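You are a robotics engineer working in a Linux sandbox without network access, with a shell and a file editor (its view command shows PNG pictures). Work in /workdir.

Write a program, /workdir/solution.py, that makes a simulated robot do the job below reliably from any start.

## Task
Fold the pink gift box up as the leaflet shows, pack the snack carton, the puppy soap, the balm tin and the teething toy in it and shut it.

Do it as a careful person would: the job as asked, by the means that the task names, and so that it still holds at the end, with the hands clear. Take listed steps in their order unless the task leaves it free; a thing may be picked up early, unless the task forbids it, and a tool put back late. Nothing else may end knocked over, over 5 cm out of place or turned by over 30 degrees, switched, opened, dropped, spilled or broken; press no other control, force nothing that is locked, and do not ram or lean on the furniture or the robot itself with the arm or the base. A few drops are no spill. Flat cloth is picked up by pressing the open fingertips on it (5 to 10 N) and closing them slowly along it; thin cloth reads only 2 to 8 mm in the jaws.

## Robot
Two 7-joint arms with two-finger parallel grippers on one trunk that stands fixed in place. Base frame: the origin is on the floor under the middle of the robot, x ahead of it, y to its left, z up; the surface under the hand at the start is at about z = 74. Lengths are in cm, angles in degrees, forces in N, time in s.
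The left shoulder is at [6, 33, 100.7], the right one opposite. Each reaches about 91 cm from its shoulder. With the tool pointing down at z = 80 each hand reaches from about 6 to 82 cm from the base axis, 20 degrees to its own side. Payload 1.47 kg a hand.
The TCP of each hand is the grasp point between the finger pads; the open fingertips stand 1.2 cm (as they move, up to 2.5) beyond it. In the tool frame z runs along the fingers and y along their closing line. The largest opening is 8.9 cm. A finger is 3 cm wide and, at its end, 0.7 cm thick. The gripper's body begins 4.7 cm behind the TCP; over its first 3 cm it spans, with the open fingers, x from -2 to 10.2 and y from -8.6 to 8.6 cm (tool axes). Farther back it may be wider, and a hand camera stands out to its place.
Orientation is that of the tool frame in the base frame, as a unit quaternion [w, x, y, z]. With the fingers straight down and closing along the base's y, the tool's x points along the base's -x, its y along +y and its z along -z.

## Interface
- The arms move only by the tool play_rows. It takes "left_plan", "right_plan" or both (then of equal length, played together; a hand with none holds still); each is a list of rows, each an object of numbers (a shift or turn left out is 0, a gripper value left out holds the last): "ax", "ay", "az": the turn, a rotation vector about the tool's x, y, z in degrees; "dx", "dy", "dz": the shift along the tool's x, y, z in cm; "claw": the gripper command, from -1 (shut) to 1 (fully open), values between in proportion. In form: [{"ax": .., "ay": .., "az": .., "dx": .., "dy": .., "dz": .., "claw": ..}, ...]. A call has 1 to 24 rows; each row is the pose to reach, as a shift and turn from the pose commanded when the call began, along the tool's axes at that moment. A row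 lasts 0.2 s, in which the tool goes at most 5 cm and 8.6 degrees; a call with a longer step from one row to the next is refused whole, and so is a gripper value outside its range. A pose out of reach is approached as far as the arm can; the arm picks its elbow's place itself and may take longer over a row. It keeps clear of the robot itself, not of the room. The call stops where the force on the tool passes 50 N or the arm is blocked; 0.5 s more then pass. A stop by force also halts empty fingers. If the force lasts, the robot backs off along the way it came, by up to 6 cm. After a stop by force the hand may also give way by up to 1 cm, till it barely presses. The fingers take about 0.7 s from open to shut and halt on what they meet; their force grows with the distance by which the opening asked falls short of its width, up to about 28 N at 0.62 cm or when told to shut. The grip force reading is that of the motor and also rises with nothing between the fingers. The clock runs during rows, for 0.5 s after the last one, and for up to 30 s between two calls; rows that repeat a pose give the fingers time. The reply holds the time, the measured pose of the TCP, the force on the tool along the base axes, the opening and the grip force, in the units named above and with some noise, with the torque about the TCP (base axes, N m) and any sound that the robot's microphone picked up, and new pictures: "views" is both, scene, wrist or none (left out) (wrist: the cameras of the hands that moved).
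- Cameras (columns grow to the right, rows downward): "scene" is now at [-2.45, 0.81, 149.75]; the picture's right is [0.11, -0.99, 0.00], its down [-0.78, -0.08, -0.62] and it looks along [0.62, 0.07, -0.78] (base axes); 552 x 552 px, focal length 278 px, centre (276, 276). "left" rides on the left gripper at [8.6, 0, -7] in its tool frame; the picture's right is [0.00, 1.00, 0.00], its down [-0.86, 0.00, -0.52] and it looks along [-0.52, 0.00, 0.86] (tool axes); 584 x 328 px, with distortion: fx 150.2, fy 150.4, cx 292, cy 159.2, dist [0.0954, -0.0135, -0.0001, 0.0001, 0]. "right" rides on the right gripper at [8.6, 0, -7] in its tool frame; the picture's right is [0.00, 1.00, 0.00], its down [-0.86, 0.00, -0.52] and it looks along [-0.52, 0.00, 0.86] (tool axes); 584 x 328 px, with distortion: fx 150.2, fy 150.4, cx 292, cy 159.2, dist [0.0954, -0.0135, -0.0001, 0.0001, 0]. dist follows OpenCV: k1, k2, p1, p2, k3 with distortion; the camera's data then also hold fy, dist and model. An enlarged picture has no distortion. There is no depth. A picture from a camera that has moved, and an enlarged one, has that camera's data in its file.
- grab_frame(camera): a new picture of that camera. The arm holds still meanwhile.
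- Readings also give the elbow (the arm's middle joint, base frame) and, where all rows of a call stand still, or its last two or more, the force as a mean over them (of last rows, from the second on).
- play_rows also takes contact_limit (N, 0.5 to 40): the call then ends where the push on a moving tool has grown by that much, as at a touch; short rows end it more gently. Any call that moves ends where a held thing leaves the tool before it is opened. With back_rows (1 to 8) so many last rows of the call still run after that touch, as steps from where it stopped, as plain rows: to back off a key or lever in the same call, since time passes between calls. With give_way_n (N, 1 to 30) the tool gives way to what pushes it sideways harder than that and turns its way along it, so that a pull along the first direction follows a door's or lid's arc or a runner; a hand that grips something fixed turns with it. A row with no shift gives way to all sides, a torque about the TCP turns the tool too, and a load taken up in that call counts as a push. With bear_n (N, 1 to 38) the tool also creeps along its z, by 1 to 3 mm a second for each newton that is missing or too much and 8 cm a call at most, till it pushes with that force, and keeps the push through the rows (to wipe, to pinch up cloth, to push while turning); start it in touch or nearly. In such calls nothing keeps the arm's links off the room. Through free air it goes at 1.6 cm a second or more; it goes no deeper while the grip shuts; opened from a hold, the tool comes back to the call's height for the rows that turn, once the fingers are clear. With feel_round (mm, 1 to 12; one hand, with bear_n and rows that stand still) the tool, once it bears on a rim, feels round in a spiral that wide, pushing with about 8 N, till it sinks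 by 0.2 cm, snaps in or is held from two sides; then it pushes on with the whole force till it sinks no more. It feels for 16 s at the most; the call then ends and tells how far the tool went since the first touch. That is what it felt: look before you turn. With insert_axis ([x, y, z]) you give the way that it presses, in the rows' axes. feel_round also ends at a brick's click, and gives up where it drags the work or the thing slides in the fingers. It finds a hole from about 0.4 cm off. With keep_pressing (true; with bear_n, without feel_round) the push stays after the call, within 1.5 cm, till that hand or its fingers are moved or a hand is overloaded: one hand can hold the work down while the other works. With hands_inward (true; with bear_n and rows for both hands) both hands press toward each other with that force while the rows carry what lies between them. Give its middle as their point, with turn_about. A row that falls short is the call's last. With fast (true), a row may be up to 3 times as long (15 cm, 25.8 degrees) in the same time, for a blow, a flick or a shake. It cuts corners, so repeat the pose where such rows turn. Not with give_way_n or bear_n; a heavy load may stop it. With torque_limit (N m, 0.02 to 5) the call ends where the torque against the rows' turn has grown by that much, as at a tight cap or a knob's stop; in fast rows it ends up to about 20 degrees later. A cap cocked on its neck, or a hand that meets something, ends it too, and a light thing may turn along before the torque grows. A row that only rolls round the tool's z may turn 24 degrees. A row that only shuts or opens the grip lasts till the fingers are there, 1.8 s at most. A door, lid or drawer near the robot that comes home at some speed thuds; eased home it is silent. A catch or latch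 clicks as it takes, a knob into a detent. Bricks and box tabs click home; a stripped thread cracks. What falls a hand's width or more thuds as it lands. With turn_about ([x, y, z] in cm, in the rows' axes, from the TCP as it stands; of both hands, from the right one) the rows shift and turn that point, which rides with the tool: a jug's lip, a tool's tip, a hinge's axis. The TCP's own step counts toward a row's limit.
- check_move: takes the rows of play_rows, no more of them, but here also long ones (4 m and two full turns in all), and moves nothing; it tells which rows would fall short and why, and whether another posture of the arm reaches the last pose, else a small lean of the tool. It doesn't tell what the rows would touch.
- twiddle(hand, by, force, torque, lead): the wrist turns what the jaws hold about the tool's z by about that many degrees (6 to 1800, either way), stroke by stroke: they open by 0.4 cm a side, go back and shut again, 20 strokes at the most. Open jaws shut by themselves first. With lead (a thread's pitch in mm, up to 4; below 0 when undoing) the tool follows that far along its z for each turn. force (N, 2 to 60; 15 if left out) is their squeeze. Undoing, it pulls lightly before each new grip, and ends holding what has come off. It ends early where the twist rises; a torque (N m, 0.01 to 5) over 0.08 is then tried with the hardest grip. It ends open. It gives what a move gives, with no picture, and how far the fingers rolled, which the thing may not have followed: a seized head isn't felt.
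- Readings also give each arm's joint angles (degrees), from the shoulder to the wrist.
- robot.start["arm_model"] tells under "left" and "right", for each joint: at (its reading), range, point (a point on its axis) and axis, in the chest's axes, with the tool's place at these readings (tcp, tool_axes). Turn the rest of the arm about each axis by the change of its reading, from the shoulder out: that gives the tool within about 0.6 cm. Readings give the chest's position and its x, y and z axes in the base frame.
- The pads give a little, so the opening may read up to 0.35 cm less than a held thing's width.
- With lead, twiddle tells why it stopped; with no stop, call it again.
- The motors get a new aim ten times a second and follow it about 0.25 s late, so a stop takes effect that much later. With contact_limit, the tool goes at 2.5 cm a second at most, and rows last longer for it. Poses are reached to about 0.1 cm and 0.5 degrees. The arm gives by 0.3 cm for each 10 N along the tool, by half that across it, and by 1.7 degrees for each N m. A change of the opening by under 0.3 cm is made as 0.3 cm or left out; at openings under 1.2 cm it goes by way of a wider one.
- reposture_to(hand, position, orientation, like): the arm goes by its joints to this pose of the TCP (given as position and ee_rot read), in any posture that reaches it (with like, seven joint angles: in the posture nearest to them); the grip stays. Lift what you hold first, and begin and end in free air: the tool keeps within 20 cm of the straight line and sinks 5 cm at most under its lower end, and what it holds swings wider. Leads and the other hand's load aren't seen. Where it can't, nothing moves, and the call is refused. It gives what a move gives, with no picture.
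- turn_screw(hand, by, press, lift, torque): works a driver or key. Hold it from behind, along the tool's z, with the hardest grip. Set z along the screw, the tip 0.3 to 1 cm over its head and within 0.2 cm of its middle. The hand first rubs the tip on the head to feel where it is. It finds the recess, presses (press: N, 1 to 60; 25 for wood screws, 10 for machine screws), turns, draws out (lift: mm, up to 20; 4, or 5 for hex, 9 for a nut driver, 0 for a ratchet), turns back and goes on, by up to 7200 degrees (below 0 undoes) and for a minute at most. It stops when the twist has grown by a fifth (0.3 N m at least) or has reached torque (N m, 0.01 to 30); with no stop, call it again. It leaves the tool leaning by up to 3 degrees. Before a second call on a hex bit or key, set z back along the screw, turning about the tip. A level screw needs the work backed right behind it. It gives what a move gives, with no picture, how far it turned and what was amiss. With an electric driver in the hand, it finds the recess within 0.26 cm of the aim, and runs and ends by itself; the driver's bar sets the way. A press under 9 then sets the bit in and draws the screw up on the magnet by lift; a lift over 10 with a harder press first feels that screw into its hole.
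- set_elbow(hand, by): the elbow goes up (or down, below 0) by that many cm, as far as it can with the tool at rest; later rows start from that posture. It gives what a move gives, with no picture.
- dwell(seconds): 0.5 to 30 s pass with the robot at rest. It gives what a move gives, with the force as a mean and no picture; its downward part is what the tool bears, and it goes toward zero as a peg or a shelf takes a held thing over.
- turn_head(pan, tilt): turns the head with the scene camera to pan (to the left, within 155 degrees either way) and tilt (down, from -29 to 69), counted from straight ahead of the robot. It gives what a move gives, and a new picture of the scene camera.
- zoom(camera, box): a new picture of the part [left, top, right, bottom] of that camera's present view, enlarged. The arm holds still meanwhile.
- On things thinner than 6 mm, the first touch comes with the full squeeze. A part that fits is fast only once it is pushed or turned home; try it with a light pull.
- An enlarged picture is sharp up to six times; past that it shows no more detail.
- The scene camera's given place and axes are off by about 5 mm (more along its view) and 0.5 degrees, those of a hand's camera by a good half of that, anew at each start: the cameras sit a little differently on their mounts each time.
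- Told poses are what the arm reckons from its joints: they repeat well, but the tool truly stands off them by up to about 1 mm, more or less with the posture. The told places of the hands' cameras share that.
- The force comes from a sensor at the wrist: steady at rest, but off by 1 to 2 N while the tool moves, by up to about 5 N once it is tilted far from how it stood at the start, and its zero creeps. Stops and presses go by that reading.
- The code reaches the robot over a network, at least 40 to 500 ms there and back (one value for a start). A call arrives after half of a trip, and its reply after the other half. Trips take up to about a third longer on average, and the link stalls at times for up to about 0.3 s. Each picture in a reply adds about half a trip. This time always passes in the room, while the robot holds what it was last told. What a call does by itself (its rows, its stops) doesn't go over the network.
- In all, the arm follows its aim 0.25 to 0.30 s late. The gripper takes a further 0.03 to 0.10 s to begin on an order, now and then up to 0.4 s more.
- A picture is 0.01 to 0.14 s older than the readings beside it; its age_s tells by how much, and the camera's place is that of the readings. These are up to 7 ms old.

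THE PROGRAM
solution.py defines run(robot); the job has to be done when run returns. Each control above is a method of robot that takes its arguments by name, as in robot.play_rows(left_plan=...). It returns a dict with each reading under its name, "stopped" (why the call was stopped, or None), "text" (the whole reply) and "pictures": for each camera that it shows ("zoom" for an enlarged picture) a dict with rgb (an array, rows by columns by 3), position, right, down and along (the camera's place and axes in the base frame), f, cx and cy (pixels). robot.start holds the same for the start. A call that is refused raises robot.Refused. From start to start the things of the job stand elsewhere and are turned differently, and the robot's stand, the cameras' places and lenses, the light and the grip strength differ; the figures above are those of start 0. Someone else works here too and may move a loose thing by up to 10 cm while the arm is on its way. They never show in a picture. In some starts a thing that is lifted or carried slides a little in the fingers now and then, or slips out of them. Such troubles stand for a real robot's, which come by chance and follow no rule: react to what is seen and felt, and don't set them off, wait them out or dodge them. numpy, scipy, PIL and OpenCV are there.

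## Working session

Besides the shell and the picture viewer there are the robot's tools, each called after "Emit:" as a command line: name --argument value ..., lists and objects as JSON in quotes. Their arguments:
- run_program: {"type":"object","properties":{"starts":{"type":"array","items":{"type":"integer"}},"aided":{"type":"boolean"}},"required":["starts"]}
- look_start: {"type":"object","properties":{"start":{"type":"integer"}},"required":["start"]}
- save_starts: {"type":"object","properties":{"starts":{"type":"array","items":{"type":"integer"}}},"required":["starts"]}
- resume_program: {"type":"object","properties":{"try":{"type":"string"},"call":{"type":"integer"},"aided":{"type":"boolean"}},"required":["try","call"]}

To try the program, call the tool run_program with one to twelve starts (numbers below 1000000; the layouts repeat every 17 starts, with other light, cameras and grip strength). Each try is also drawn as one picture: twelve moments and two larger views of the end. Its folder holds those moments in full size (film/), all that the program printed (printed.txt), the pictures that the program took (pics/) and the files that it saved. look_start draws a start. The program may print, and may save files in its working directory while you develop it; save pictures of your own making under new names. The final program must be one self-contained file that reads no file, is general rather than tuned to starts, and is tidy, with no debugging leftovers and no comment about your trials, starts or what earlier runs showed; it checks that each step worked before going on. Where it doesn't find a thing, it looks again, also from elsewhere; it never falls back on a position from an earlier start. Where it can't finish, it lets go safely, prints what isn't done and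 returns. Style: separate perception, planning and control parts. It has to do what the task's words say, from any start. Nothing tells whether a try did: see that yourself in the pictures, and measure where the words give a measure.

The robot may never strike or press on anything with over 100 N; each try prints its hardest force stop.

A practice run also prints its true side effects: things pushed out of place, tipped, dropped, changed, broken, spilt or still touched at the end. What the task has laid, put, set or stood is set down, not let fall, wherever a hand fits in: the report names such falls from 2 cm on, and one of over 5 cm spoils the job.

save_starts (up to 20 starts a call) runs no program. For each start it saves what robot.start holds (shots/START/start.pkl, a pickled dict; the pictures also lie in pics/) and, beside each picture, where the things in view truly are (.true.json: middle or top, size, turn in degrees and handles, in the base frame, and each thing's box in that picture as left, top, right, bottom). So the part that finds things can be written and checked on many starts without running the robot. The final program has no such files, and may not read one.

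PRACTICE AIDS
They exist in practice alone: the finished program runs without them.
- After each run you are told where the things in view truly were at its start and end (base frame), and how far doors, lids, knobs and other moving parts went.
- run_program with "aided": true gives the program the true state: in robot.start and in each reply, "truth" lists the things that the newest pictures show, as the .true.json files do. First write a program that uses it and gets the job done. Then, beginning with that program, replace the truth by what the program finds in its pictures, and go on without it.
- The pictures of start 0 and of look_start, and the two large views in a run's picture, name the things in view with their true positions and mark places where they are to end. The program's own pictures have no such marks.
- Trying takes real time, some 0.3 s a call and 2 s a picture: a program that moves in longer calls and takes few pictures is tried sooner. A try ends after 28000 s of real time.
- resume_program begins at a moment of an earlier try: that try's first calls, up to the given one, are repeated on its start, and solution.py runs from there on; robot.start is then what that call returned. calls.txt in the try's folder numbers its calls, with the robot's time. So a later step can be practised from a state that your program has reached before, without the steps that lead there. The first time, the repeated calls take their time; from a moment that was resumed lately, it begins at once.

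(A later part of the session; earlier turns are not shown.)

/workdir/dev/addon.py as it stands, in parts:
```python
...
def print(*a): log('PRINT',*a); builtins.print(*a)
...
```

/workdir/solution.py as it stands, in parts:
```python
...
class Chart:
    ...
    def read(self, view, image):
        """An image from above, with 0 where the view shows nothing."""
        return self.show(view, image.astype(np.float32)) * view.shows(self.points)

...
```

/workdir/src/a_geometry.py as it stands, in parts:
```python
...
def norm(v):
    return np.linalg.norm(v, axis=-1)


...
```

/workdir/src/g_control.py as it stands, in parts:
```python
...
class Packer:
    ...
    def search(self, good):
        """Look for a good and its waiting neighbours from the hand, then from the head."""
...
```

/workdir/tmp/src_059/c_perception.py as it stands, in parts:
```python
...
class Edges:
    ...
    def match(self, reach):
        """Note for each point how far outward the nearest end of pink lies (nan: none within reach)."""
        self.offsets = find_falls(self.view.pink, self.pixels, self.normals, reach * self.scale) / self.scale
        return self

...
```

```bash
cd /workdir && cp -r src tmp/src_062 && tmp/sm 062 | cut -c1-170 | grep -v "^END\|^PRINT"; cat > tmp/audit.py <<'E'
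import sys,glob,re,collections,numpy as np
F=collections.defaultdict(list); M=collections.defaultdict(list); S=collections.defaultdict(list)
for pat in sys.argv[1:]:
  for r in sorted(glob.glob('/workdir/runs/%s*'%pat)):
    if r[-11:] in('059_start58','061_start67','061_start74'): continue
    last=None; tag=r[-11:].replace('_start','/')
    for l in open(r+'/detail.txt'):
        m=re.match(r'(\d+) (\S*) ([LR]) F(\S+) ',l)
        b=re.search(r'box\(([-\d.]+),([-\d.]+),([-\d.]+) y(-?\d+) t(\w+)',l)
        if m: F[m[2]+' '+m[3]].append((np.linalg.norm(eval(m[4].replace('-0','0'))),tag+':'+m[1]))
        if b:
            p=np.array([float(x) for x in b.groups()[:4]]); t=float(b[5]) if b[5]!='None' else 0
            if last is not None and not re.search('slide_blank|drag_box',l):
                d=np.linalg.norm(p[:3]-last[:3]); a=abs(p[3]-last[3])
                if d>.75 or a>2 or t>3: M[l.split()[1]].append('%s:%s %.1f/%d/t%d'%(tag,l.split()[0],d,a,t))
            last=p
        s=re.match(r'# (\d+) (\S*) (\w+) SHORT ([\d.]+) cm (\d+)',l)
        if s: S[s[2]+' '+s[3]].append((float(s[4]),int(s[5]),tag+':'+s[1]))
print('FORCE outliers')
for k,v in F.items():
    per=collections.defaultdict(float)
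    for f,t in v: per[t.split(':')[0]]=max(per[t.split(':')[0]],f)
    med=np.median(list(per.values())); v.sort(reverse=True)
    if v[0][0]>med+5: print(' ',k,'med %.0f'%med,*['%.0f@%s'%x for x in v[:3] if x[0]>med+5])
print('BOX moves')
for k,v in M.items(): print(' ',k,len(v),*v[:5])
print('SHORT')
for k,v in S.items(): print(' ',k,len(v),max(v),max(v,key=lambda x:x[1]))
E
python3 tmp/audit.py 055 056 059 061 062
```

```text
== 062_start50
edge 39.3 -89.4 work [41.24 26.02] e(-0.81 1.11 0.9) back=9 back=31 back=88 front=91 Rbe=87 Rfe=91 Lbe=89 Lfe=93 back=88  Lfe=96 
220 pack.pick row 9 (right hand): TOUCH 
224 pack.search soap board [35.49 19.7 ] e [ 0.94 -0.29] -6 Lw=94 Lfe=96 Rw=94 
== 062_start67
edge 39.6 -90.0 work [41.6 25. ] e(-0.39 0.08 0.2) back=9 flap=-4 back=90 front=91 Rbe=88 Rfe=89 Lbe=89 Lfe=94 back=90  Lfe=95 Lw=94 Lfe=95 Rw=92 
== 062_start74
edge 40.3 -90.6 work [42.28 17.98] e(0.29 -0.40 -0.9) back=9 flap=-4 back=90 front=91 Rbe=88 Rfe=90 Lbe=90 Lfe=92 back=90   
238 pack.is_packed.sight carton box [3.33 2.58] e [0.91 0.11] 2 Lw=93  Rw=92 
== 062_start84
edge 39.8 -90.0 work [41.8 25. ] e(-0.34 -0.01 0.3) back=9 flap=-4 back=95 front=91 Rbe=87 Rfe=90 Lbe=89 Lfe=92 back=91  Lfe=95 Lw=94 Lw=98 Rw=91 
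FORCE outliers
  hold_front.pinch_front R med 1 8@062/50:312
  roll_side L med 9 15@056/63:149 15@059/45:149 15@056/49:168
BOX moves
  start_back_wall 79 056/34:42 0.2/1/t8 056/34:45 0.2/1/t7 056/34:47 0.1/1/t5 056/35:72 0.4/0/t9 056/35:77 0.1/0/t6
  start_back_wall.travel 15 056/35:76 0.2/1/t8 056/40:47 0.0/1/t8 056/42:44 0.1/1/t7 056/43:44 0.1/0/t8 056/44:55 0.1/0/t8
  pack.lay.carry 2 056/43:327 1.2/8/t0 059/60:309 0.8/6/t0
SHORT
  release_front right 22 (1.4, 1, '062/84:317') (1.3, 1, '055/31:352')
  release_front left 25 (1.6, 0, '062/84:350') (1.2, 1, '056/35:380')
  start_back_wall right 29 (2.3, 1, '062/84:52') (2.2, 1, '056/34:51')
  set_front_wall right 12 (1.4, 1, '056/40:80') (1.2, 1, '056/34:79')
   left 29 (1.8, 1, '061/69:133') (1.6, 1, '056/34:106')
  lock_side left 7 (1.4, 0, '059/52:184') (1.2, 0, '056/34:176')
  lock_side right 29 (1.7, 0, '062/84:198') (1.5, 1, '056/34:207')
  set_back_wall left 27 (1.3, 1, '062/74:63') (1.3, 1, '056/35:90')
  set_front_wall.travel right 1 (1.9, 7, '059/50:75') (1.9, 7, '059/50:75')
  set_front_wall.park right 1 (1.3, 0, '059/50:83') (1.3, 0, '059/50:83')
```

```bash
cd /workdir && rng(){ awk -v a=$2 -v b=$3 '{n=($1=="#")?$2:$1} n+0>=a && n+0<=b' runs/$1/detail.txt | cut -c1-150; echo; }; rng 062_start50 218 221; rng 062_start50 309 314; grep -E "fold_wing" runs/062_start84/detail.txt | head -9| cut -c1-140; grep -hE "start_back_wall .*back=" runs/0{56,59,61,62}*/log.txt | grep -oE "back=[0-9]+" | sort | uniq -c | tr '\n' ' '
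```

```text
# 218 pack.approach.sight carton board [36.93 11.09] e [-0.08 -0.02] -0
219 pack.pick R F-0,0,0 w5.76 carton(60.4,-12.7,75.8 y-108 t0) |38,39,-16,87,-6,69,-44
220 pack.pick R F-0,0,1 w5.76 |38,41,-16,87,-6,66,-43
# 220 pack.pick stopped in row 9 (right hand): TOUCH
221 pack.pick R F-0,0,0 w5.76 |38,41,-16,87,-6,66,-43

309 hold_front.pinch_front.hover.travel R F0,0,0 w2.40 |67,33,-16,93,18,48,133
# 310 hold_front.pinch_front.hover -0.1 -0.1 -1.0 e(-0.04 0.08 0.0) 0.98 Lfe=96/90
311 hold_front.pinch_front R F-0,0,0 w2.40 |66,38,-14,94,20,42,131
312 hold_front.pinch_front R F-2,-2,7 w0.33 front=90 |66,38,-14,94,19,43,132
313 hold_front R F-2,-2,14 w0.29 box(48.0,22.0,74.1 y-91 t0) carton(49.7,18.6,75.3 y-1 t0) soap(51.5,25.4,75.2 y-93 t0) tin(47.0,26.1,75.2 y-93 t0) to
# 314 hold_front -0.1 0.0 -1.3 e(0.01 0.15 -0.3) 0.93 Lfe=96/90

305 fold_wing.reposture L F0,0,-0 w0.00 |-9,24,-19,95,46,89,47
306 fold_wing.reposture L F0,-0,-0 w1.29 |-9,24,-19,95,46,89,47
307 fold_wing.ease L F0,0,0 w1.29 |-5,26,-16,104,50,77,43
308 fold_wing L F1,2,-0 w4.07 Lw=123 |0,14,-14,120,51,69,43
309 fold_wing L F1,3,0 w1.52 box(48.0,21.2,74.1 y-90 t0) soap(51.5,24.6,75.3 y-91 t0) Lw=157 |0,15,-14,119,51,69,45
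310 fold_wing L F1,4,0 w0.69 box(48.1,21.2,74.2 y-91 t0) Lw=172 |0,16,-13,118,51,69,45
311 fold_wing L F1,-2,-0 w1.31 Lw=161 |0,15,-13,119,51,68,45
312 fold_wing dwell
313 fold_wing L F0,0,-0 w5.84 |-11,18,-20,105,43,87,42
      7 back=10       6 back=31      24 back=32       2 back=33       2 back=8      23 back=9 
```

```bash
cd /workdir && cat src/c_perception.py; ./mk; python3 -m pyflakes solution.py 2>&1 | head; awk 'length>110' solution.py | wc -l; grep -nE "truth|open\(|pickle|print\(" solution.py
```

```text
# ======================================================================================================
# Perception
# ======================================================================================================

def hue_and_vividness(rgb):
    """The direction and the length of (red, blue) against green, whatever the brightness."""
    r, g, b = np.moveaxis(rgb, -1, 0)
    red, blue = (r - g) / (r + g + 12), (b - g) / (b + g + 12)
    return np.degrees(np.arctan2(blue, red)), np.hypot(red, blue)


def sample(image, pixels, outside=np.nan):
    return map_coordinates(image, [pixels[..., 1], pixels[..., 0]], order=1, cval=outside)


def find_falls(image, pixels, directions, reach):
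    """How many pixels along each direction a strong, near fall of the image lies (nan: none in reach)."""
    span = np.ceil(reach.max(initial=0)) + 3
    offsets = np.arange(-span, span + 0.1, 0.5)
    values = sample(image, pixels[:, None] + directions[:, None] * offsets[:, None])
    windows = np.lib.stride_tricks.sliding_window_view(values, 11, axis=1)
    fall, offsets = np.nan_to_num(windows @ (np.arange(5, -6, -1) / 15)), offsets[6:-6]
    before, peak, after = fall[:, :-2], fall[:, 1:-1], fall[:, 2:]
    nearness = 1.4 - np.abs(offsets) / reach[:, None]
    merit = np.where((peak > 0.25) & (peak >= before) & (peak > after) & (nearness > 0.4), peak * nearness, 0)
    at = np.arange(len(merit)), merit.argmax(axis=1)
    bend = np.maximum(2 * peak[at] - before[at] - after[at], 1e-6)
    return np.where(merit[at] > 0, offsets[at[1]] + 0.25 * (after[at] - before[at]) / bend, np.nan)


class Chart:
    """A grid on a level plane, to see pictures from above; rows run along x and columns along y."""

    def __init__(self, x_range, y_range, z=TABLE, cell=0.5):
        self.corner, self.cell = vec(x_range[0], y_range[0]), cell
        self.x, self.y = np.meshgrid(np.arange(*x_range, cell), np.arange(*y_range, cell), indexing='ij')
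        self.points = np.dstack([self.x, self.y, np.full_like(self.x, z)])

    @classmethod
    def around(cls, point, radius, cell):
        x, y, z = point
        return cls((x - radius, x + radius), (y - radius, y + radius), z, cell)

    def part(self, point, radius):
        low, high = np.clip([point - radius, point + radius], self.points[0, 0], self.points[-1, -1])
        return Chart(*zip(low[:2], high[:2] + self.cell), point[2], self.cell)

    def covers(self, points, margin):
        return norm((points - np.clip(points, self.points[0, 0], self.points[-1, -1]))[..., :2]) <= margin

    def pixels(self, points):
        return ((points[..., :2] - self.corner) / self.cell)[..., ::-1]

    def show(self, view, image):
        return cv2.remap(image, view.project(self.points).astype(np.float32), None, cv2.INTER_LINEAR)

    def read(self, view, image):
        """An image from above, with 0 where the view shows nothing."""
        return self.show(view, image.astype(np.float32)) * view.shows(self.points)

    def distances(self, mask):
        """How far each cell is from a mask."""
        return cv2.distanceTransform((~mask).astype(np.uint8), cv2.DIST_L2, 5) * self.cell

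    def draw(self, polygons):
        mask = np.zeros(self.x.shape, np.uint8)
        for polygon in polygons:
            cv2.fillPoly(mask, [np.round(self.pixels(polygon) * 16).astype(np.int32)], 1, shift=4)
        return mask


class Camera:
    """What is learnt about a camera: how it sits on its mount, and how the grey table looks in it."""

    def __init__(self, name, picture, play):
        self.name, self.play, self.mount, self.grey = name, vec(*play), np.zeros(6), None
        self.f, self.centre = picture['f'], vec(picture['cx'], picture['cy'])
        self.size = vec(*picture['rgb'].shape[1::-1])
        self.radial = picture.get('dist', (0, 0))[:2]

    def balance(self, colours):
        """Take the table's colour from the greyest of these, if there are enough."""
        colours = colours[colours.min(axis=1) > 70]
        vividness = hue_and_vividness(colours if self.grey is None else colours * (170 / self.grey))[1]
        grey = colours[vividness <= (np.percentile(vividness, 35) if self.grey is None else 0.025)]
        if len(grey) > 200 or self.grey is None:
            self.grey = np.median(grey, axis=0)

    def window(self, points, margin):
        """The part of the picture that holds points given in the camera's axes, and a margin round them."""
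        points = np.vstack([points + margin * vec(sign, sign, 0) for sign in (1, -1)])
        slopes = np.clip(points[:, :2] / np.maximum(points[:, 2:], 1), -1.6, 1.6)
        r2 = (slopes ** 2).sum(axis=1, keepdims=True)
        pixels = self.centre + self.f * slopes * (1 + self.radial[0] * r2 + self.radial[1] * r2 ** 2)
        low = np.clip(pixels.min(axis=0), 0, self.size - 30)
        return [int(value) for value in (*low, *np.clip(pixels.max(axis=0), low + 30, self.size))]


class View:
    """An undistorted picture, with the balls that cover the arms at that moment."""

    def __init__(self, camera, picture, hull):
        self.camera, self.hull = camera, np.array(hull)
        self.f, self.centre = picture['f'], vec(picture['cx'], picture['cy']) - 0.5
        self.told = Pose(np.array(picture['position']),
                         np.column_stack([picture['right'], picture['down'], picture['along']]))
        rgb = cv2.GaussianBlur(picture['rgb'].astype(np.float32), (0, 0), 0.8)
        camera.balance(Chart((50, 85), (-35, 55), cell=1).show(self, rgb).reshape(-1, 3))
        self.rgb = rgb * (170 / camera.grey)
        r, g, b = np.moveaxis(self.rgb, -1, 0)
        self.pink = np.clip((r - g + np.minimum(0, b - g + 3)) / 36, 0, 1.2)

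    def pose(self):
        mount = self.camera.mount
        return Pose(self.told.p + self.told.R @ mount[:3], self.told.R @ from_turn(mount[3:]))

    def project(self, points):
        eye, R, _ = self.pose()
        local = (points - eye) @ R
        return self.centre + self.f * local[..., :2] / np.maximum(local[..., 2:], 0.1)

    def drop(self, points, z=TABLE):
        """Where the lines of sight through points meet a level plane."""
        eye = self.pose().p
        return eye + (points - eye) * ((z - eye[2]) / (points[..., 2:] - eye[2]))

    def scale(self, points):
        """Pixels per cm."""
        eye, R, _ = self.pose()
        return self.f / np.maximum((points - eye) @ R[:, 2], 0.1)

    def shows(self, points):
        """Which points are in the picture and not in line with an arm."""
        eye, R, _ = self.pose()
        pixels, rays = self.project(points), unit(points - eye)
        shown = ((pixels > 2) & (pixels < vec(*self.pink.shape[::-1]) - 3)).all(axis=-1)
        offsets, radii = self.hull[:, :3] - eye, self.hull[:, 3]
        cones = np.sqrt(np.maximum(0, 1 - (radii / norm(offsets)) ** 2))
        shown &= (rays @ unit(offsets).T < cones).all(axis=-1)
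        if self.camera.name != 'scene':
            across, down, along = np.moveaxis(rays @ R, -1, 0)
            between_fingers = (np.abs(across) < 0.3 * along) & (down < 0.7 * along)
            shown &= (down < 0.14 * along) | between_fingers
        return shown


class Edges:
    """The points of the box at which pink should end in a view: its outline, and its grey cut edges."""

    def __init__(self, box, view, panels=None):
        chosen = np.isin(BLANK.owners, panels) if panels else slice(None)
        flat, owners, eye = BLANK.points[chosen], BLANK.owners[chosen], view.pose().p
        face, outward = box.panel_R[owners, :, 2], box.turn(BLANK.normals[chosen], owners)
        facing = (unit(eye - box.carry(flat, owners)) * face).sum(axis=1)
        flat = flat + np.outer(np.sign(facing), HALF_CARD * Z)
        points = box.carry(flat, owners)
        rays, distance, along = unit(points - eye), norm(points - eye), np.cross(face, outward)
        aside = unit(np.cross(rays, along)) * np.sign(facing)[:, None]
        behind = box.depth(eye, unit(points + 0.3 * aside - eye)) - distance
        cut_shows = BLANK.is_cut[chosen] & ((rays * outward).sum(axis=1) < -0.55) & (behind > 1)
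        keep = (view.shows(points) & (np.abs(facing) > 0.08) & (np.isinf(behind) | cut_shows)
                & (box.depth(eye, rays) > distance - 0.5))
        self.view, self.flat, self.owners, points = view, flat[keep], owners[keep], points[keep]
        self.pixels, self.scale = view.project(points), view.scale(points)
        normals = unit(view.project(points + 0.1 * along[keep]) - self.pixels)[:, ::-1] * (1, -1)
        out = view.project(points + 0.1 * aside[keep]) - self.pixels
        self.normals = normals * np.sign((normals * out).sum(axis=1))[:, None]
        self.offsets = np.zeros(len(points))

    def match(self, reach):
        """Note for each point how far outward the nearest end of pink lies (nan: none within reach)."""
        self.offsets = find_falls(self.view.pink, self.pixels, self.normals, reach * self.scale) / self.scale
        return self

    def misfit(self, box):
        moved = self.view.project(box.carry(self.flat, self.owners)) - self.pixels
        return ((moved * self.normals).sum(axis=1) / self.scale - self.offsets)[~np.isnan(self.offsets)]

    def support(self, reach):
        """How many of the points are borne out by the picture, and how many there are."""
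        return int(np.isfinite(self.match(reach).offsets).sum()), len(self.offsets)


def robust_step(misfit, values, spread):
    """Improve values, each counted in its own uncertainty from 0, so that most misfits vanish."""
    errors = misfit(values)
    J = np.column_stack([(misfit(values + 1e-3 * e) - errors) / 1e-3 for e in np.eye(len(values))])
    step = np.zeros(len(values))
    for _ in range(6):
        weighted = J.T / (spread ** 2 * (1 + ((errors + J @ step) / spread) ** 2) ** 2)
        step = -np.linalg.solve(weighted @ J + np.eye(len(values)), weighted @ errors + values)
    return values + step


def fit_box(box, views, panels=None, calibrate=False):
    """Fit the box's place and its loose creases to views; to calibrate, also the cameras' mounts."""
    creases = box.loose_creases()
    names = ['x', 'y', 'yaw', *creases]
    play = vec(2, 2, 4, *[6] * len(creases))
    cameras = list({view.camera: None for view in views}) if calibrate else []

    def build(values):
        for camera, mount in zip(cameras, values[len(names):].reshape(-1, 6)):
            camera.mount = mount * camera.play
        return box.changed({name: box[name] + value * p for name, value, p in zip(names, values, play)})

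    def misfit(values):
        guess = build(values)
        return np.concatenate([edges.misfit(guess) for edges in matches])

    best = np.concatenate([np.zeros(len(names))] + [camera.mount / camera.play for camera in cameras])
    for reach in (2.0, 1.4, 0.9, 0.5, 0.3, 0.3):
        matches = [Edges(build(best), view, panels).match(reach) for view in views]
        best = robust_step(misfit, best, 0.5 * reach)
    return build(best)


def agreement(box, view):
    """The share of the box's edges that a view bears out."""
    found, count = Edges(box, view).support(0.3)
    return found / max(count, 60)


def scan_crease(box, view, name):
    """The box with that angle of one crease which the picture bears out best."""
    def merit(angle):
        found, count = Edges(box.changed({name: angle}), view).support(0.25)
        return found - (0.8 if name == 'lid' else 0.4) * count - 0.06 * abs(angle - box[name])

    angles = np.arange(0, 106, 1.5) if name in ('front', 'back', 'lid') else np.arange(-40, 111, 3.0)
    return box.changed({name: max(angles, key=merit)})


def measure_box(box, view, unknown):
    """Fit the box near where it was, with no guess for the angles of the unknown creases."""
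    if unknown:
        moved = {i for name in unknown for i in BLANK.carried_by(name)}
        box = fit_box(box, [view], [i for i in range(len(BLANK.names)) if i not in moved])
    for name in unknown:
        box = scan_crease(box, view, name)
    return fit_box(box, [view])


def looks_shut(box, view):
    """Whether a view from the right bears out a shut box, with nothing standing up before its left rim."""
    shut = fit_box(box.changed({'lid': 90, 'flap': 90}), [view])
    found, count = Edges(shut, view, BLANK.carried_by('left outer')).support(0.3)
    return shut['lid'] > 86 and agreement(shut, view) > 0.75 and found > 0.7 * max(count, 15)


def match_shape(evidence, chart, centre, radius, yaws, draw):
    """Slide and turn a shape that stands at centre over a chart, till it covers the positive evidence.

    Gives how well it does (about 1 at best) and its place.
    """
    patch = Chart.around(centre, radius, chart.cell)
    rim, results = np.ones([2 * round(0.07 * radius / chart.cell) + 1] * 2, np.uint8), []
    for yaw in yaws:
        weights = draw(patch, yaw).astype(np.float32)
        template = np.where(weights > 0, weights, -np.sign(cv2.dilate(weights, rim)))
        _, merit, _, (column, row) = cv2.minMaxLoc(cv2.matchTemplate(evidence, template, cv2.TM_CCORR))
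        results.append((merit, np.abs(template).sum(), chart.x[row, column], chart.y[row, column], yaw))
    merit, area, x, y, yaw = max(results)
    return merit / max(area, 1), Frame(x + radius, y + radius, yaw, centre[2])


def search_box(box, view):
    """Look all over the table for the outline of the box, folded as it is."""
    def draw(patch, yaw):
        return patch.draw(map(view.drop, box.changed({'yaw': yaw}).outlines()))

    chart = Chart((0, 130), (-50, 90))
    evidence = chart.read(view, 2 * view.pink - 1)
    _, found = match_shape(evidence, chart, box.origin, 35, range(-270, 90, 4), draw)
    return box.changed(found.place())


def surface_around(view, point):
    """What a thing lies on, by the colour next to it."""
    ring = point + np.column_stack([disc(4), np.zeros(24)])
    pixels = view.project(ring[view.shows(ring)])
    colours = np.column_stack([sample(view.rgb[..., channel], pixels) for channel in range(3)])
    hue, vividness = hue_and_vividness(colours[colours.max(axis=1) > 55])
    votes = {'table': vividness < 0.04, 'board': (np.abs(hue + 68) < 22) & (vividness > 0.05),
             'box': (np.abs(hue - 20) < 30) & (vividness > 0.05)}
    return max(votes, key=lambda name: votes[name].sum())


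def find_good(good, view, chart, surface=None):
    """Find a good within a chart by its colour, and fit its outline; None if it isn't there."""
    hue, vividness = hue_and_vividness(view.rgb)
    light = view.rgb.max(axis=2)
    vivid = vividness > np.interp(light, [70, 125], good.vividness)
    own = (hue > good.hues[0]) & (hue < good.hues[1]) & vivid & (light > 20)
    label = good.labelled & ((vividness < 0.06) | (np.abs(hue - good.pale_hue) < 24)) & (light > 55)
    kinds = [own, label & (vividness > 0.1) & (light > 125), label]

    def fit(place, reach, cell, yaws):
        def draw(patch, yaw):
            """The sides, which have no label, count twice."""
            frame = Frame(*centre[:2], yaw, centre[2])
            prisms = [view.drop(frame.to_base([[(*corner, z) for corner in part] for z in (0, good.height)]),
                                centre[2])[..., :2].astype(np.float32) for part in good.parts]
            whole = patch.draw(cv2.convexHull(np.vstack(prism))[:, 0] for prism in prisms)
            return 2 * whole - whole * patch.draw(top for _, top in prisms)

        on = surface or surface_around(view, place)
        centre = view.drop(place, SURFACES[on])
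        around = Chart.around(centre, 6.5 + reach, cell)
        # A white label stands out from the board and from the box, but not from the table.
        evidence = around.read(view, np.select(kinds, [2.5, 2, -0.3] if on == 'table' else [1, 0.5, 0.5], -1))
        evidence *= chart.covers(around.points, 1.5)
        return Sighting(good, *match_shape(evidence, around, centre, 6.5, yaws, draw), on)

    spots = chart.read(view, own)
    near, wide = (cv2.GaussianBlur(spots, (0, 0), spread / chart.cell, borderType=cv2.BORDER_CONSTANT)
                  for spread in (2, 6))
    density = near - 2.5 * wide
    candidates = []
    while density.max() > 0.015 and len(candidates) < 6:
        peak = chart.points.reshape(-1, 3)[density.argmax()]
        density[norm(chart.points - peak) < 7] = 0
        candidates.append(fit(peak, 3, 0.2, range(0, 180, 10)))
    candidates.sort(key=lambda found: -found.merit)
    refined = [fit(found.frame.origin, 1, 0.07, found.frame.yaw + np.arange(-10.5, 11, 1.5))
               for found in candidates[:2]]
    best = max(refined, key=lambda found: found.merit, default=None)
    return best if best and best.merit > 0.2 else None


def find_table_edge(view):
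    """A frame on the table's near edge, headed like a box whose front is along it; None if not seen."""
    chart = Chart((25, 70), (-30, 55), cell=0.2)
    rgb = cv2.blur(chart.show(view, view.rgb), (5, 1))
    light = rgb.mean(axis=2)
    table = (hue_and_vividness(rgb)[1] < 0.04) & (light > 100) & view.shows(chart.points)
    table_beyond = np.all([np.roll(table, -rows, axis=0) for rows in range(3, 25, 3)], axis=0)
    rise = (np.roll(light, -1, axis=0) - np.roll(light, 1, axis=0)) / (light + 10)
    evidence = np.clip(rise, 0, 0.3) * table_beyond
    ys, xs, lines = chart.y[0, ::3], np.arange(30, 62, 0.1), []
    for turn in np.arange(-5, 5.1, 0.2):
        points = np.dstack(np.broadcast_arrays(xs[:, None] - (ys - 20) * sin(turn), ys))
        merit = sample(evidence, chart.pixels(points), 0).mean(axis=1)
        lines.append((merit.max(), xs[merit.argmax()], turn))
    merit, x, turn = max(lines)
    return Frame(x, 20, turn - 90) if merit > 0.015 else None


def chart_table_top(view, edge):
    """A chart of the table top, at the height of the goods, from the table's right end on."""
    near = edge.origin[0] + 2
    chart = Chart((near, near + 40), (-44, -37))
    rgb = chart.show(view, view.rgb)
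    table = (hue_and_vividness(rgb)[1] < 0.03) & (rgb.mean(axis=2) > 100) & view.shows(chart.points)
    right_end = chart.y[0, (table - 0.1).sum(axis=0).cumsum().argmin()]
    return Chart((near, near + 48), (right_end + 2, 55), TABLE + 1.5)


class Clutter:
    """Everything on the table but the box, as a map of distances."""

    def __init__(self, view, box, edge):
        self.chart = chart = Chart((10, 115), (-45, 80))
        rgb = chart.show(view, cv2.GaussianBlur(view.rgb, (0, 0), 1))
        light = rgb.mean(axis=2)
        contrast = cv2.morphologyEx(light, cv2.MORPH_GRADIENT, np.ones((3, 3), np.uint8)) / (light + 10)
        card = cv2.dilate(chart.draw([view.drop(outline) for outline in box.outlines()]), np.ones((7, 7)))
        taken = (((hue_and_vividness(rgb)[1] > 0.06) | (contrast > 0.15)) & view.shows(chart.points)
                 & (card == 0) & (edge.to_local(chart.points)[..., 1] > 1.5))
        _, labels, stats, _ = cv2.connectedComponentsWithStats(taken.astype(np.uint8))
        taken &= stats[labels, cv2.CC_STAT_AREA] > 20
        self.distances = chart.distances(taken)

    def distance(self, points):
        return sample(self.distances, self.chart.pixels(points), 0)


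1906 solution.py
python3.13: No module named pyflakes
0
1904:            print(f'Not done: {", ".join(list(steps)[index:])} ({trouble}).')
1906:    print('The gift box is folded, packed and shut.')
```

```bash
cd /workdir && ./mk && cp solution.py tmp/solution_063.py && python3 -c "import ast;ast.parse(open('solution.py').read())"
```

```text
1906 solution.py
```

Emit:
run_program --starts '[204,205,206,207,208,209,210,211,212,213,214,215]'

```text
start 204: the program ran to its end; ended at 990 s after 377 calls; force stops 0; side effects: none; picture: runs/063_start204/film.png
truly, at the start (base frame, cm): pink gift box middle [60.6, 31.3, 74.1], turned -80.0 degrees; snack carton middle [70.1, -13.2, 75.8], turned 137.0 degrees; pink gift box inside top [61.0, 31.4, 74.3], turned -80.0 degrees; puppy soap middle [68.3, -20.8, 75.7], turned 144.0 degrees; balm tin middle [77.6, -10.6, 75.7], turned 140.0 degrees; teething toy middle [78.9, -3.3, 75.7], turned 145.0 degrees; pink gift box front wall middle [52.0, 29.8, 74.1], turned to 0.0 degrees (shut 90.0, open 0.0); pink gift box right front ear middle [54.0, 18.9, 74.1], turned to -0.0 degrees (shut 90.0, open 0.0); pink gift box left front ear middle [50.2, 40.8, 74.1], turned to -0.0 degrees (shut 90.0, open 0.0); pink gift box right outer wall middle [62.7, 19.8, 74.1], turned to -0.0 degrees (shut 90.0, open 0.0); pink gift box left outer wall middle [58.6, 42.9, 74.1], turned to -0.0 degrees (shut 90.0, open 0.0); pink gift box right wall top middle [63.2, 16.6, 74.1], turned to 0.0 degrees (shut 90.0, open 0.0); pink gift box left wall top middle [58.0, 46.1, 74.1], turned to 0.0 degrees (shut 90.0, open 0.0); pink gift box right inner wall middle [63.8, 13.4, 74.1], turned to 0.0 degrees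 (shut 90.0, open 0.0); pink gift box left inner wall middle [57.5, 49.2, 74.1], turned to 0.0 degrees (shut 90.0, open 0.0); pink gift box back wall middle [69.3, 32.9, 74.1], turned to -0.0 degrees (shut 90.0, open 0.0)
truly, at the end (base frame, cm): pink gift box middle [53.0, 14.1, 74.1], turned -91.0 degrees; snack carton middle [55.0, 10.3, 75.3], turned 177.0 degrees; pink gift box inside top [53.4, 14.0, 74.3], turned -91.0 degrees; puppy soap middle [56.6, 17.4, 75.2], turned 86.0 degrees; balm tin middle [52.1, 18.1, 75.2], turned 159.0 degrees; pink gift box left wall top middle [53.2, 22.6, 79.9], turned to 94.5 degrees (shut 90.0, open 0.0); pink gift box left front ear middle [49.8, 22.6, 76.9], turned to 89.5 degrees (shut 90.0, open 0.0); pink gift box left outer wall middle [53.2, 22.9, 77.1], turned to 89.6 degrees (shut 90.0, open 0.0); pink gift box left lid wing middle [53.1, 21.7, 77.7], turned to 92.0 degrees (shut 90.0, open 0.0); pink gift box left inner wall middle [53.2, 22.2, 77.0], turned to 85.6 degrees (shut 90.0, open 0.0); pink gift box right wall top middle [52.8, 5.5, 79.9], turned to 93.8 degrees (shut 90.0, open 0.0); pink gift box left back ear middle [56.4, 22.5, 76.9], turned to 89.5 degrees (shut 90.0, open 0.0); pink gift box right outer wall middle [52.8, 5.2, 77.1], turned to 89.6 degrees (shut 90.0, open 0.0); pink gift box right front ear middle [49.5, 5.6, 76.9], turned to 89.5 degrees (shut 90.0, open 0.0); pink gift box right inner wall middle [52.8, 5.9, 77.1], turned to 86.3 degrees (shut 90.0, open 0.0); pink gift box right lid wing middle [52.8, 6.4, 77.7], turned to 91.7 degrees (shut 90.0, open 0.0)
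truly, parts that move: pink gift box front wall turns from 90 (shut) to 0 (open) degrees: 0 at the start, -0.2 to 151.9 on the way, 89.4 at the end; pink gift box right front ear turns from 90 (shut) to 0 (open) degrees: -0 at the start, -48.9 to 151.7 on the way, 89.5 at the end; pink gift box left front ear turns from 90 (shut) to 0 (open) degrees: -0 at the start, -48.9 to 152.8 on the way, 89.5 at the end; pink gift box right outer wall turns from 90 (shut) to 0 (open) degrees: -0 at the start, -0 to 90.5 on the way, 89.6 at the end; pink gift box left outer wall turns from 90 (shut) to 0 (open) degrees: -0 at the start, -0 to 90.5 on the way, 89.6 at the end; pink gift box right wall top turns from 90 (shut) to 0 (open) degrees: 0 at the start, -0.4 to 127.5 on the way, 93.8 at the end; pink gift box left wall top turns from 90 (shut) to 0 (open) degrees: 0 at the start, 0 to 128.8 on the way, 94.5 at the end; pink gift box right inner wall turns from 90 (shut) to 0 (open) degrees: 0 at the start, 0 to 110.2 on the way, 86.3 at the end
The gift box is folded, packed and shut.

start 205: the program ran to its end; ended at 1004 s after 420 calls; force stops 0; side effects: none; picture: runs/063_start205/film.png
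truly, at the start (base frame, cm): pink gift box middle [65.4, 27.5, 74.1], turned 42.0 degrees; snack carton middle [74.3, -18.3, 75.8], turned -79.0 degrees; pink gift box inside top [65.1, 27.8, 74.3], turned 42.0 degrees; puppy soap middle [80.2, -13.2, 75.7], turned -72.0 degrees; balm tin middle [66.7, -16.2, 75.7], turned -76.0 degrees; teething toy middle [61.5, -21.3, 75.7], turned -71.0 degrees; pink gift box back wall middle [59.5, 34.1, 74.1], turned to -0.0 degrees (shut 90.0, open 0.0); pink gift box left back ear middle [51.3, 26.6, 74.1], turned to 0.0 degrees (shut 90.0, open 0.0); pink gift box lid middle [53.8, 40.6, 74.1], turned to -0.0 degrees (shut 90.0, open 0.0); pink gift box left lid wing middle [46.4, 34.1, 74.1], turned to 0.0 degrees (shut 90.0, open 0.0); pink gift box left outer wall middle [56.6, 19.7, 74.1], turned to -0.0 degrees (shut 90.0, open 0.0); pink gift box left wall top middle [54.2, 17.6, 74.1], turned to 0.0 degrees (shut 90.0, open 0.0); pink gift box right back ear middle [67.9, 41.4, 74.1], turned to 0.0 degrees (shut 90.0, open 0.0); pink gift box right lid wing middle [61.1, 47.2, 74.1], turned to 0.0 degrees (shut 90.0, open 0.0); pink gift box left inner wall middle [51.8, 15.4, 74.1], turned to 0.0 degrees (shut 90.0, open 0.0); pink gift box tuck flap middle [48.3, 46.7, 74.1], turned to 0.0 degrees (shut 90.0, open 0.0)
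truly, at the end (base frame, cm): pink gift box middle [58.0, 14.0, 74.1], turned -90.0 degrees; snack carton middle [60.0, 10.3, 75.3], turned 0.0 degrees; pink gift box inside top [58.4, 14.0, 74.3], turned -90.0 degrees; puppy soap middle [61.3, 17.5, 75.2], turned -91.0 degrees; balm tin middle [56.9, 18.6, 75.2], turned -56.0 degrees; teething toy middle [54.5, 11.5, 75.2], turned 90.0 degrees; pink gift box left wall top middle [58.0, 22.6, 79.9], turned to 93.2 degrees (shut 90.0, open 0.0); pink gift box left front ear middle [54.6, 22.5, 76.9], turned to 89.5 degrees (shut 90.0, open 0.0); pink gift box left lid wing middle [57.9, 21.6, 77.9], turned to 92.6 degrees (shut 90.0, open 0.0); pink gift box left outer wall middle [58.0, 22.9, 77.1], turned to 89.6 degrees (shut 90.0, open 0.0); pink gift box left inner wall middle [58.0, 22.2, 77.1], turned to 86.9 degrees (shut 90.0, open 0.0); pink gift box right wall top middle [58.0, 5.5, 79.9], turned to 93.8 degrees (shut 90.0, open 0.0); pink gift box left back ear middle [61.2, 22.6, 76.9], turned to 89.5 degrees (shut 90.0, open 0.0); pink gift box right outer wall middle [58.0, 5.2, 77.1], turned to 89.6 degrees (shut 90.0, open 0.0); pink gift box right front ear middle [54.7, 5.5, 76.9], turned to 89.5 degrees (shut 90.0, open 0.0); pink gift box right inner wall middle [58.0, 5.9, 77.1], turned to 86.0 degrees (shut 90.0, open 0.0)
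truly, parts that move: pink gift box back wall turns from 90 (shut) to 0 (open) degrees: -0 at the start, -0.5 to 160.5 on the way, 91 at the end; pink gift box left back ear turns from 90 (shut) to 0 (open) degrees: 0 at the start, -72.4 to 149.1 on the way, 89.5 at the end; pink gift box lid turns from 90 (shut) to 0 (open) degrees: -0 at the start, -2.6 to 88.7 on the way, 88.7 at the end; pink gift box left lid wing turns from 90 (shut) to 0 (open) degrees: 0 at the start, 0 to 172 on the way, 92.6 at the end; pink gift box left outer wall turns from 90 (shut) to 0 (open) degrees: -0 at the start, -0 to 90.4 on the way, 89.6 at the end; pink gift box left wall top turns from 90 (shut) to 0 (open) degrees: 0 at the start, 0 to 128.6 on the way, 93.2 at the end; pink gift box right back ear turns from 90 (shut) to 0 (open) degrees: 0 at the start, -72.4 to 151.7 on the way, 89.5 at the end; pink gift box right lid wing turns from 90 (shut) to 0 (open) degrees: 0 at the start, -0.7 to 172 on the way, 92.8 at the end
The gift box is folded, packed and shut.

start 206: the program ran to its end; ended at 839 s after 378 calls; force stops 0; side effects: none; picture: runs/063_start206/film.png
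truly, at the start (base frame, cm): pink gift box middle [58.4, 24.5, 74.1], turned -82.0 degrees; snack carton middle [61.5, -18.7, 75.8], turned -110.0 degrees; pink gift box inside top [58.8, 24.5, 74.3], turned -82.0 degrees; puppy soap middle [69.2, -17.3, 75.7], turned -103.0 degrees; balm tin middle [56.1, -12.9, 75.7], turned -107.0 degrees; teething toy middle [48.9, -14.6, 75.7], turned -102.0 degrees; pink gift box front wall middle [49.7, 23.3, 74.1], turned to 0.0 degrees (shut 90.0, open 0.0); pink gift box left front ear middle [48.3, 34.4, 74.1], turned to -0.0 degrees (shut 90.0, open 0.0); pink gift box left outer wall middle [56.8, 36.1, 74.1], turned to -0.0 degrees (shut 90.0, open 0.0); pink gift box right front ear middle [51.3, 12.3, 74.1], turned to -0.0 degrees (shut 90.0, open 0.0); gift goods board middle [59.1, -16.4, 74.6], turned -107.0 degrees; pink gift box left wall top middle [56.4, 39.3, 74.1], turned to 0.0 degrees (shut 90.0, open 0.0); pink gift box left inner wall middle [56.0, 42.5, 74.1], turned to 0.0 degrees (shut 90.0, open 0.0); pink gift box right outer wall middle [59.9, 12.8, 74.1], turned to -0.0 degrees (shut 90.0, open 0.0); pink gift box back wall middle [67.1, 25.7, 74.1], turned to -0.0 degrees (shut 90.0, open 0.0); pink gift box left back ear middle [65.5, 36.6, 74.1], turned to 0.0 degrees (shut 90.0, open 0.0)
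truly, at the end (base frame, cm): pink gift box middle [48.0, 16.7, 74.1], turned -92.0 degrees; snack carton middle [49.9, 12.8, 75.3], turned -2.0 degrees; pink gift box inside top [48.4, 16.7, 74.3], turned -92.0 degrees; puppy soap middle [51.6, 19.9, 75.2], turned -93.0 degrees; balm tin middle [46.9, 20.9, 75.2], turned -91.0 degrees; teething toy middle [44.5, 14.1, 75.2], turned -91.0 degrees; pink gift box left wall top middle [48.2, 25.2, 79.9], turned to 94.6 degrees (shut 90.0, open 0.0); pink gift box left front ear middle [44.9, 25.3, 77.0], turned to 89.5 degrees (shut 90.0, open 0.0); pink gift box left outer wall middle [48.2, 25.6, 77.1], turned to 89.6 degrees (shut 90.0, open 0.0); pink gift box left lid wing middle [48.1, 24.3, 77.7], turned to 92.3 degrees (shut 90.0, open 0.0); pink gift box left inner wall middle [48.2, 24.9, 77.0], turned to 85.6 degrees (shut 90.0, open 0.0); pink gift box right wall top middle [47.7, 8.2, 79.9], turned to 93.7 degrees (shut 90.0, open 0.0); gift goods board middle [59.1, -16.4, 74.6], turned -107.0 degrees; pink gift box left back ear middle [51.4, 25.1, 76.9], turned to 89.5 degrees (shut 90.0, open 0.0); pink gift box right outer wall middle [47.7, 7.9, 77.1], turned to 89.6 degrees (shut 90.0, open 0.0); pink gift box right front ear middle [44.4, 8.3, 77.0], turned to 89.5 degrees (shut 90.0, open 0.0)
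truly, parts that move: pink gift box front wall turns from 90 (shut) to 0 (open) degrees: 0 at the start, -0.2 to 152.1 on the way, 89.3 at the end; pink gift box left front ear turns from 90 (shut) to 0 (open) degrees: -0 at the start, -49.4 to 153.1 on the way, 89.5 at the end; pink gift box left outer wall turns from 90 (shut) to 0 (open) degrees: -0 at the start, -0 to 90.5 on the way, 89.6 at the end; pink gift box right front ear turns from 90 (shut) to 0 (open) degrees: -0 at the start, -49.4 to 151.9 on the way, 89.5 at the end; pink gift box left wall top turns from 90 (shut) to 0 (open) degrees: 0 at the start, 0 to 128.2 on the way, 94.6 at the end; pink gift box left inner wall turns from 90 (shut) to 0 (open) degrees: 0 at the start, 0 to 109.2 on the way, 85.6 at the end; pink gift box right outer wall turns from 90 (shut) to 0 (open) degrees: -0 at the start, -0 to 90.5 on the way, 89.6 at the end; pink gift box back wall turns from 90 (shut) to 0 (open) degrees: -0 at the start, -0.8 to 151 on the way, 91.1 at the end
The gift box is folded, packed and shut.

start 207: the program ran to its end; ended at 953 s after 388 calls; force stops 0; side effects: none; picture: runs/063_start207/film.png
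truly, at the start (base frame, cm): pink gift box middle [55.9, 21.1, 74.1], turned -101.0 degrees; snack carton middle [67.8, -24.6, 75.8], turned -171.0 degrees; pink gift box inside top [56.3, 21.0, 74.3], turned -101.0 degrees; puppy soap middle [72.7, -30.7, 75.7], turned -164.0 degrees; balm tin middle [70.4, -17.1, 75.7], turned -168.0 degrees; teething toy middle [65.4, -11.6, 75.7], turned -163.0 degrees; pink gift box right front ear middle [45.3, 11.8, 74.1], turned to -0.0 degrees (shut 90.0, open 0.0); pink gift box front wall middle [47.3, 22.7, 74.1], turned to 0.0 degrees (shut 90.0, open 0.0); pink gift box right outer wall middle [53.7, 9.6, 74.1], turned to -0.0 degrees (shut 90.0, open 0.0); pink gift box right wall top middle [53.1, 6.4, 74.1], turned to 0.0 degrees (shut 90.0, open 0.0); pink gift box right inner wall middle [52.5, 3.3, 74.1], turned to 0.0 degrees (shut 90.0, open 0.0); pink gift box right back ear middle [62.3, 8.6, 74.1], turned to 0.0 degrees (shut 90.0, open 0.0); pink gift box left front ear middle [49.5, 33.6, 74.1], turned to -0.0 degrees (shut 90.0, open 0.0); pink gift box back wall middle [64.5, 19.4, 74.1], turned to -0.0 degrees (shut 90.0, open 0.0); pink gift box left outer wall middle [58.1, 32.6, 74.1], turned to -0.0 degrees (shut 90.0, open 0.0); pink gift box left wall top middle [58.7, 35.8, 74.1], turned to 0.0 degrees (shut 90.0, open 0.0)
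truly, at the end (base frame, cm): pink gift box middle [47.8, 14.0, 74.1], turned -92.0 degrees; snack carton middle [49.9, 10.2, 75.3], turned -2.0 degrees; pink gift box inside top [48.2, 13.9, 74.3], turned -92.0 degrees; puppy soap middle [51.3, 17.3, 75.2], turned -94.0 degrees; balm tin middle [47.0, 18.2, 75.2], turned -147.0 degrees; teething toy middle [44.5, 11.4, 75.2], turned -92.0 degrees; pink gift box left wall top middle [48.1, 22.5, 79.9], turned to 94.3 degrees (shut 90.0, open 0.0); pink gift box left front ear middle [44.8, 22.6, 76.9], turned to 89.5 degrees (shut 90.0, open 0.0); pink gift box left outer wall middle [48.1, 22.8, 77.1], turned to 89.6 degrees (shut 90.0, open 0.0); pink gift box left lid wing middle [48.0, 21.6, 77.8], turned to 92.3 degrees (shut 90.0, open 0.0); pink gift box left inner wall middle [48.1, 22.1, 77.0], turned to 85.8 degrees (shut 90.0, open 0.0); pink gift box right wall top middle [47.5, 5.4, 79.9], turned to 93.8 degrees (shut 90.0, open 0.0); pink gift box left back ear middle [51.3, 22.4, 76.9], turned to 89.5 degrees (shut 90.0, open 0.0); pink gift box right outer wall middle [47.5, 5.1, 77.1], turned to 89.6 degrees (shut 90.0, open 0.0); pink gift box right front ear middle [44.2, 5.6, 76.9], turned to 89.5 degrees (shut 90.0, open 0.0); pink gift box right inner wall middle [47.5, 5.8, 77.1], turned to 86.3 degrees (shut 90.0, open 0.0)
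truly, parts that move: pink gift box right front ear turns from 90 (shut) to 0 (open) degrees: -0 at the start, -51.4 to 152.3 on the way, 89.5 at the end; pink gift box front wall turns from 90 (shut) to 0 (open) degrees: 0 at the start, -0.1 to 152.6 on the way, 89.4 at the end; pink gift box right outer wall turns from 90 (shut) to 0 (open) degrees: -0 at the start, -0 to 90.5 on the way, 89.6 at the end; pink gift box right wall top turns from 90 (shut) to 0 (open) degrees: 0 at the start, -0.4 to 127.2 on the way, 93.8 at the end; pink gift box right inner wall turns from 90 (shut) to 0 (open) degrees: 0 at the start, 0 to 109.7 on the way, 86.3 at the end; pink gift box right back ear turns from 90 (shut) to 0 (open) degrees: 0 at the start, -48.8 to 147.7 on the way, 89.5 at the end; pink gift box left front ear turns from 90 (shut) to 0 (open) degrees: -0 at the start, -51.4 to 152.1 on the way, 89.5 at the end; pink gift box back wall turns from 90 (shut) to 0 (open) degrees: -0 at the start, -0.6 to 153.4 on the way, 91 at the end
The gift box is folded, packed and shut.

start 208: the program ran to its end; ended at 1120 s after 436 calls; force stops 0; side effects: none; picture: runs/063_start208/film.png
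truly, at the start (base frame, cm): pink gift box middle [55.9, 20.7, 74.1], turned -109.0 degrees; snack carton middle [70.8, -14.6, 75.8], turned 117.0 degrees; pink gift box inside top [56.2, 20.5, 74.3], turned -109.0 degrees; puppy soap middle [66.5, -21.1, 75.7], turned 124.0 degrees; balm tin middle [78.7, -14.7, 75.7], turned 120.0 degrees; teething toy middle [82.5, -8.3, 75.7], turned 125.0 degrees; pink gift box front wall middle [47.6, 23.5, 74.1], turned to 0.0 degrees (shut 90.0, open 0.0); pink gift box right front ear middle [44.1, 12.9, 74.1], turned to -0.0 degrees (shut 90.0, open 0.0); pink gift box right outer wall middle [52.1, 9.5, 74.1], turned to -0.0 degrees (shut 90.0, open 0.0); pink gift box left front ear middle [51.2, 34.0, 74.1], turned to -0.0 degrees (shut 90.0, open 0.0); pink gift box right inner wall middle [50.0, 3.4, 74.1], turned to 0.0 degrees (shut 90.0, open 0.0); pink gift box right wall top middle [51.0, 6.5, 74.1], turned to 0.0 degrees (shut 90.0, open 0.0); pink gift box left outer wall middle [59.6, 31.8, 74.1], turned to -0.0 degrees (shut 90.0, open 0.0); pink gift box back wall middle [64.2, 17.8, 74.1], turned to -0.0 degrees (shut 90.0, open 0.0); pink gift box right back ear middle [60.5, 7.4, 74.1], turned to 0.0 degrees (shut 90.0, open 0.0); pink gift box left wall top middle [60.7, 34.8, 74.1], turned to 0.0 degrees (shut 90.0, open 0.0)
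truly, at the end (base frame, cm): pink gift box middle [47.1, 13.9, 74.1], turned -92.0 degrees; snack carton middle [49.0, 10.0, 75.3], turned 178.0 degrees; pink gift box inside top [47.5, 13.9, 74.3], turned -92.0 degrees; puppy soap middle [50.9, 17.1, 75.2], turned -93.0 degrees; balm tin middle [46.1, 18.0, 75.2], turned 143.0 degrees; pink gift box left wall top middle [47.4, 22.4, 79.9], turned to 94.4 degrees (shut 90.0, open 0.0); pink gift box left front ear middle [44.1, 22.6, 76.9], turned to 89.5 degrees (shut 90.0, open 0.0); pink gift box left lid wing middle [47.3, 21.5, 77.8], turned to 93.0 degrees (shut 90.0, open 0.0); pink gift box left outer wall middle [47.4, 22.8, 77.1], turned to 89.6 degrees (shut 90.0, open 0.0); pink gift box left inner wall middle [47.4, 22.1, 77.0], turned to 85.7 degrees (shut 90.0, open 0.0); pink gift box right wall top middle [46.8, 5.4, 79.9], turned to 93.8 degrees (shut 90.0, open 0.0); pink gift box left back ear middle [50.7, 22.3, 76.9], turned to 89.5 degrees (shut 90.0, open 0.0); pink gift box right outer wall middle [46.8, 5.1, 77.1], turned to 89.6 degrees (shut 90.0, open 0.0); pink gift box right front ear middle [43.5, 5.6, 76.9], turned to 89.5 degrees (shut 90.0, open 0.0); pink gift box right inner wall middle [46.8, 5.8, 77.1], turned to 86.3 degrees (shut 90.0, open 0.0); pink gift box right lid wing middle [46.8, 6.4, 77.8], turned to 93.7 degrees (shut 90.0, open 0.0)
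truly, parts that move: pink gift box front wall turns from 90 (shut) to 0 (open) degrees: 0 at the start, -0.1 to 151.5 on the way, 89.4 at the end; pink gift box right front ear turns from 90 (shut) to 0 (open) degrees: -0 at the start, -47.3 to 153.4 on the way, 89.5 at the end; pink gift box right outer wall turns from 90 (shut) to 0 (open) degrees: -0 at the start, -0 to 90.5 on the way, 89.6 at the end; pink gift box left front ear turns from 90 (shut) to 0 (open) degrees: -0 at the start, -47.3 to 154.8 on the way, 89.5 at the end; pink gift box right inner wall turns from 90 (shut) to 0 (open) degrees: 0 at the start, 0 to 109.9 on the way, 86.3 at the end; pink gift box right wall top turns from 90 (shut) to 0 (open) degrees: 0 at the start, -0.4 to 126.8 on the way, 93.8 at the end; pink gift box left outer wall turns from 90 (shut) to 0 (open) degrees: -0 at the start, -0 to 90.5 on the way, 89.6 at the end; pink gift box back wall turns from 90 (shut) to 0 (open) degrees: -0 at the start, -0.6 to 152.5 on the way, 91 at the end
The gift box is folded, packed and shut.

start 209: the program ran to its end; ended at 826 s after 383 calls; force stops 0; side effects: none; picture: runs/063_start209/film.png
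truly, at the start (base frame, cm): pink gift box middle [55.5, 22.3, 74.1], turned -88.0 degrees; snack carton middle [59.9, -24.0, 75.8], turned -159.0 degrees; pink gift box inside top [55.9, 22.3, 74.3], turned -88.0 degrees; puppy soap middle [65.9, -29.1, 75.7], turned -152.0 degrees; balm tin middle [60.9, -16.2, 75.7], turned -156.0 degrees; teething toy middle [54.9, -11.8, 75.7], turned -151.0 degrees; pink gift box front wall middle [46.7, 21.9, 74.1], turned to 0.0 degrees (shut 90.0, open 0.0); pink gift box right front ear middle [47.3, 10.8, 74.1], turned to -0.0 degrees (shut 90.0, open 0.0); pink gift box right outer wall middle [56.0, 10.6, 74.1], turned to -0.0 degrees (shut 90.0, open 0.0); pink gift box right wall top middle [56.1, 7.3, 74.1], turned to 0.0 degrees (shut 90.0, open 0.0); pink gift box left front ear middle [46.4, 33.0, 74.1], turned to -0.0 degrees (shut 90.0, open 0.0); gift goods board middle [60.1, -20.7, 74.6], turned -156.0 degrees; pink gift box right inner wall middle [56.3, 4.2, 74.1], turned to 0.0 degrees (shut 90.0, open 0.0); pink gift box left outer wall middle [55.0, 34.0, 74.1], turned to -0.0 degrees (shut 90.0, open 0.0); pink gift box back wall middle [64.3, 22.7, 74.1], turned to -0.0 degrees (shut 90.0, open 0.0); pink gift box right back ear middle [64.6, 11.6, 74.1], turned to 0.0 degrees (shut 90.0, open 0.0)
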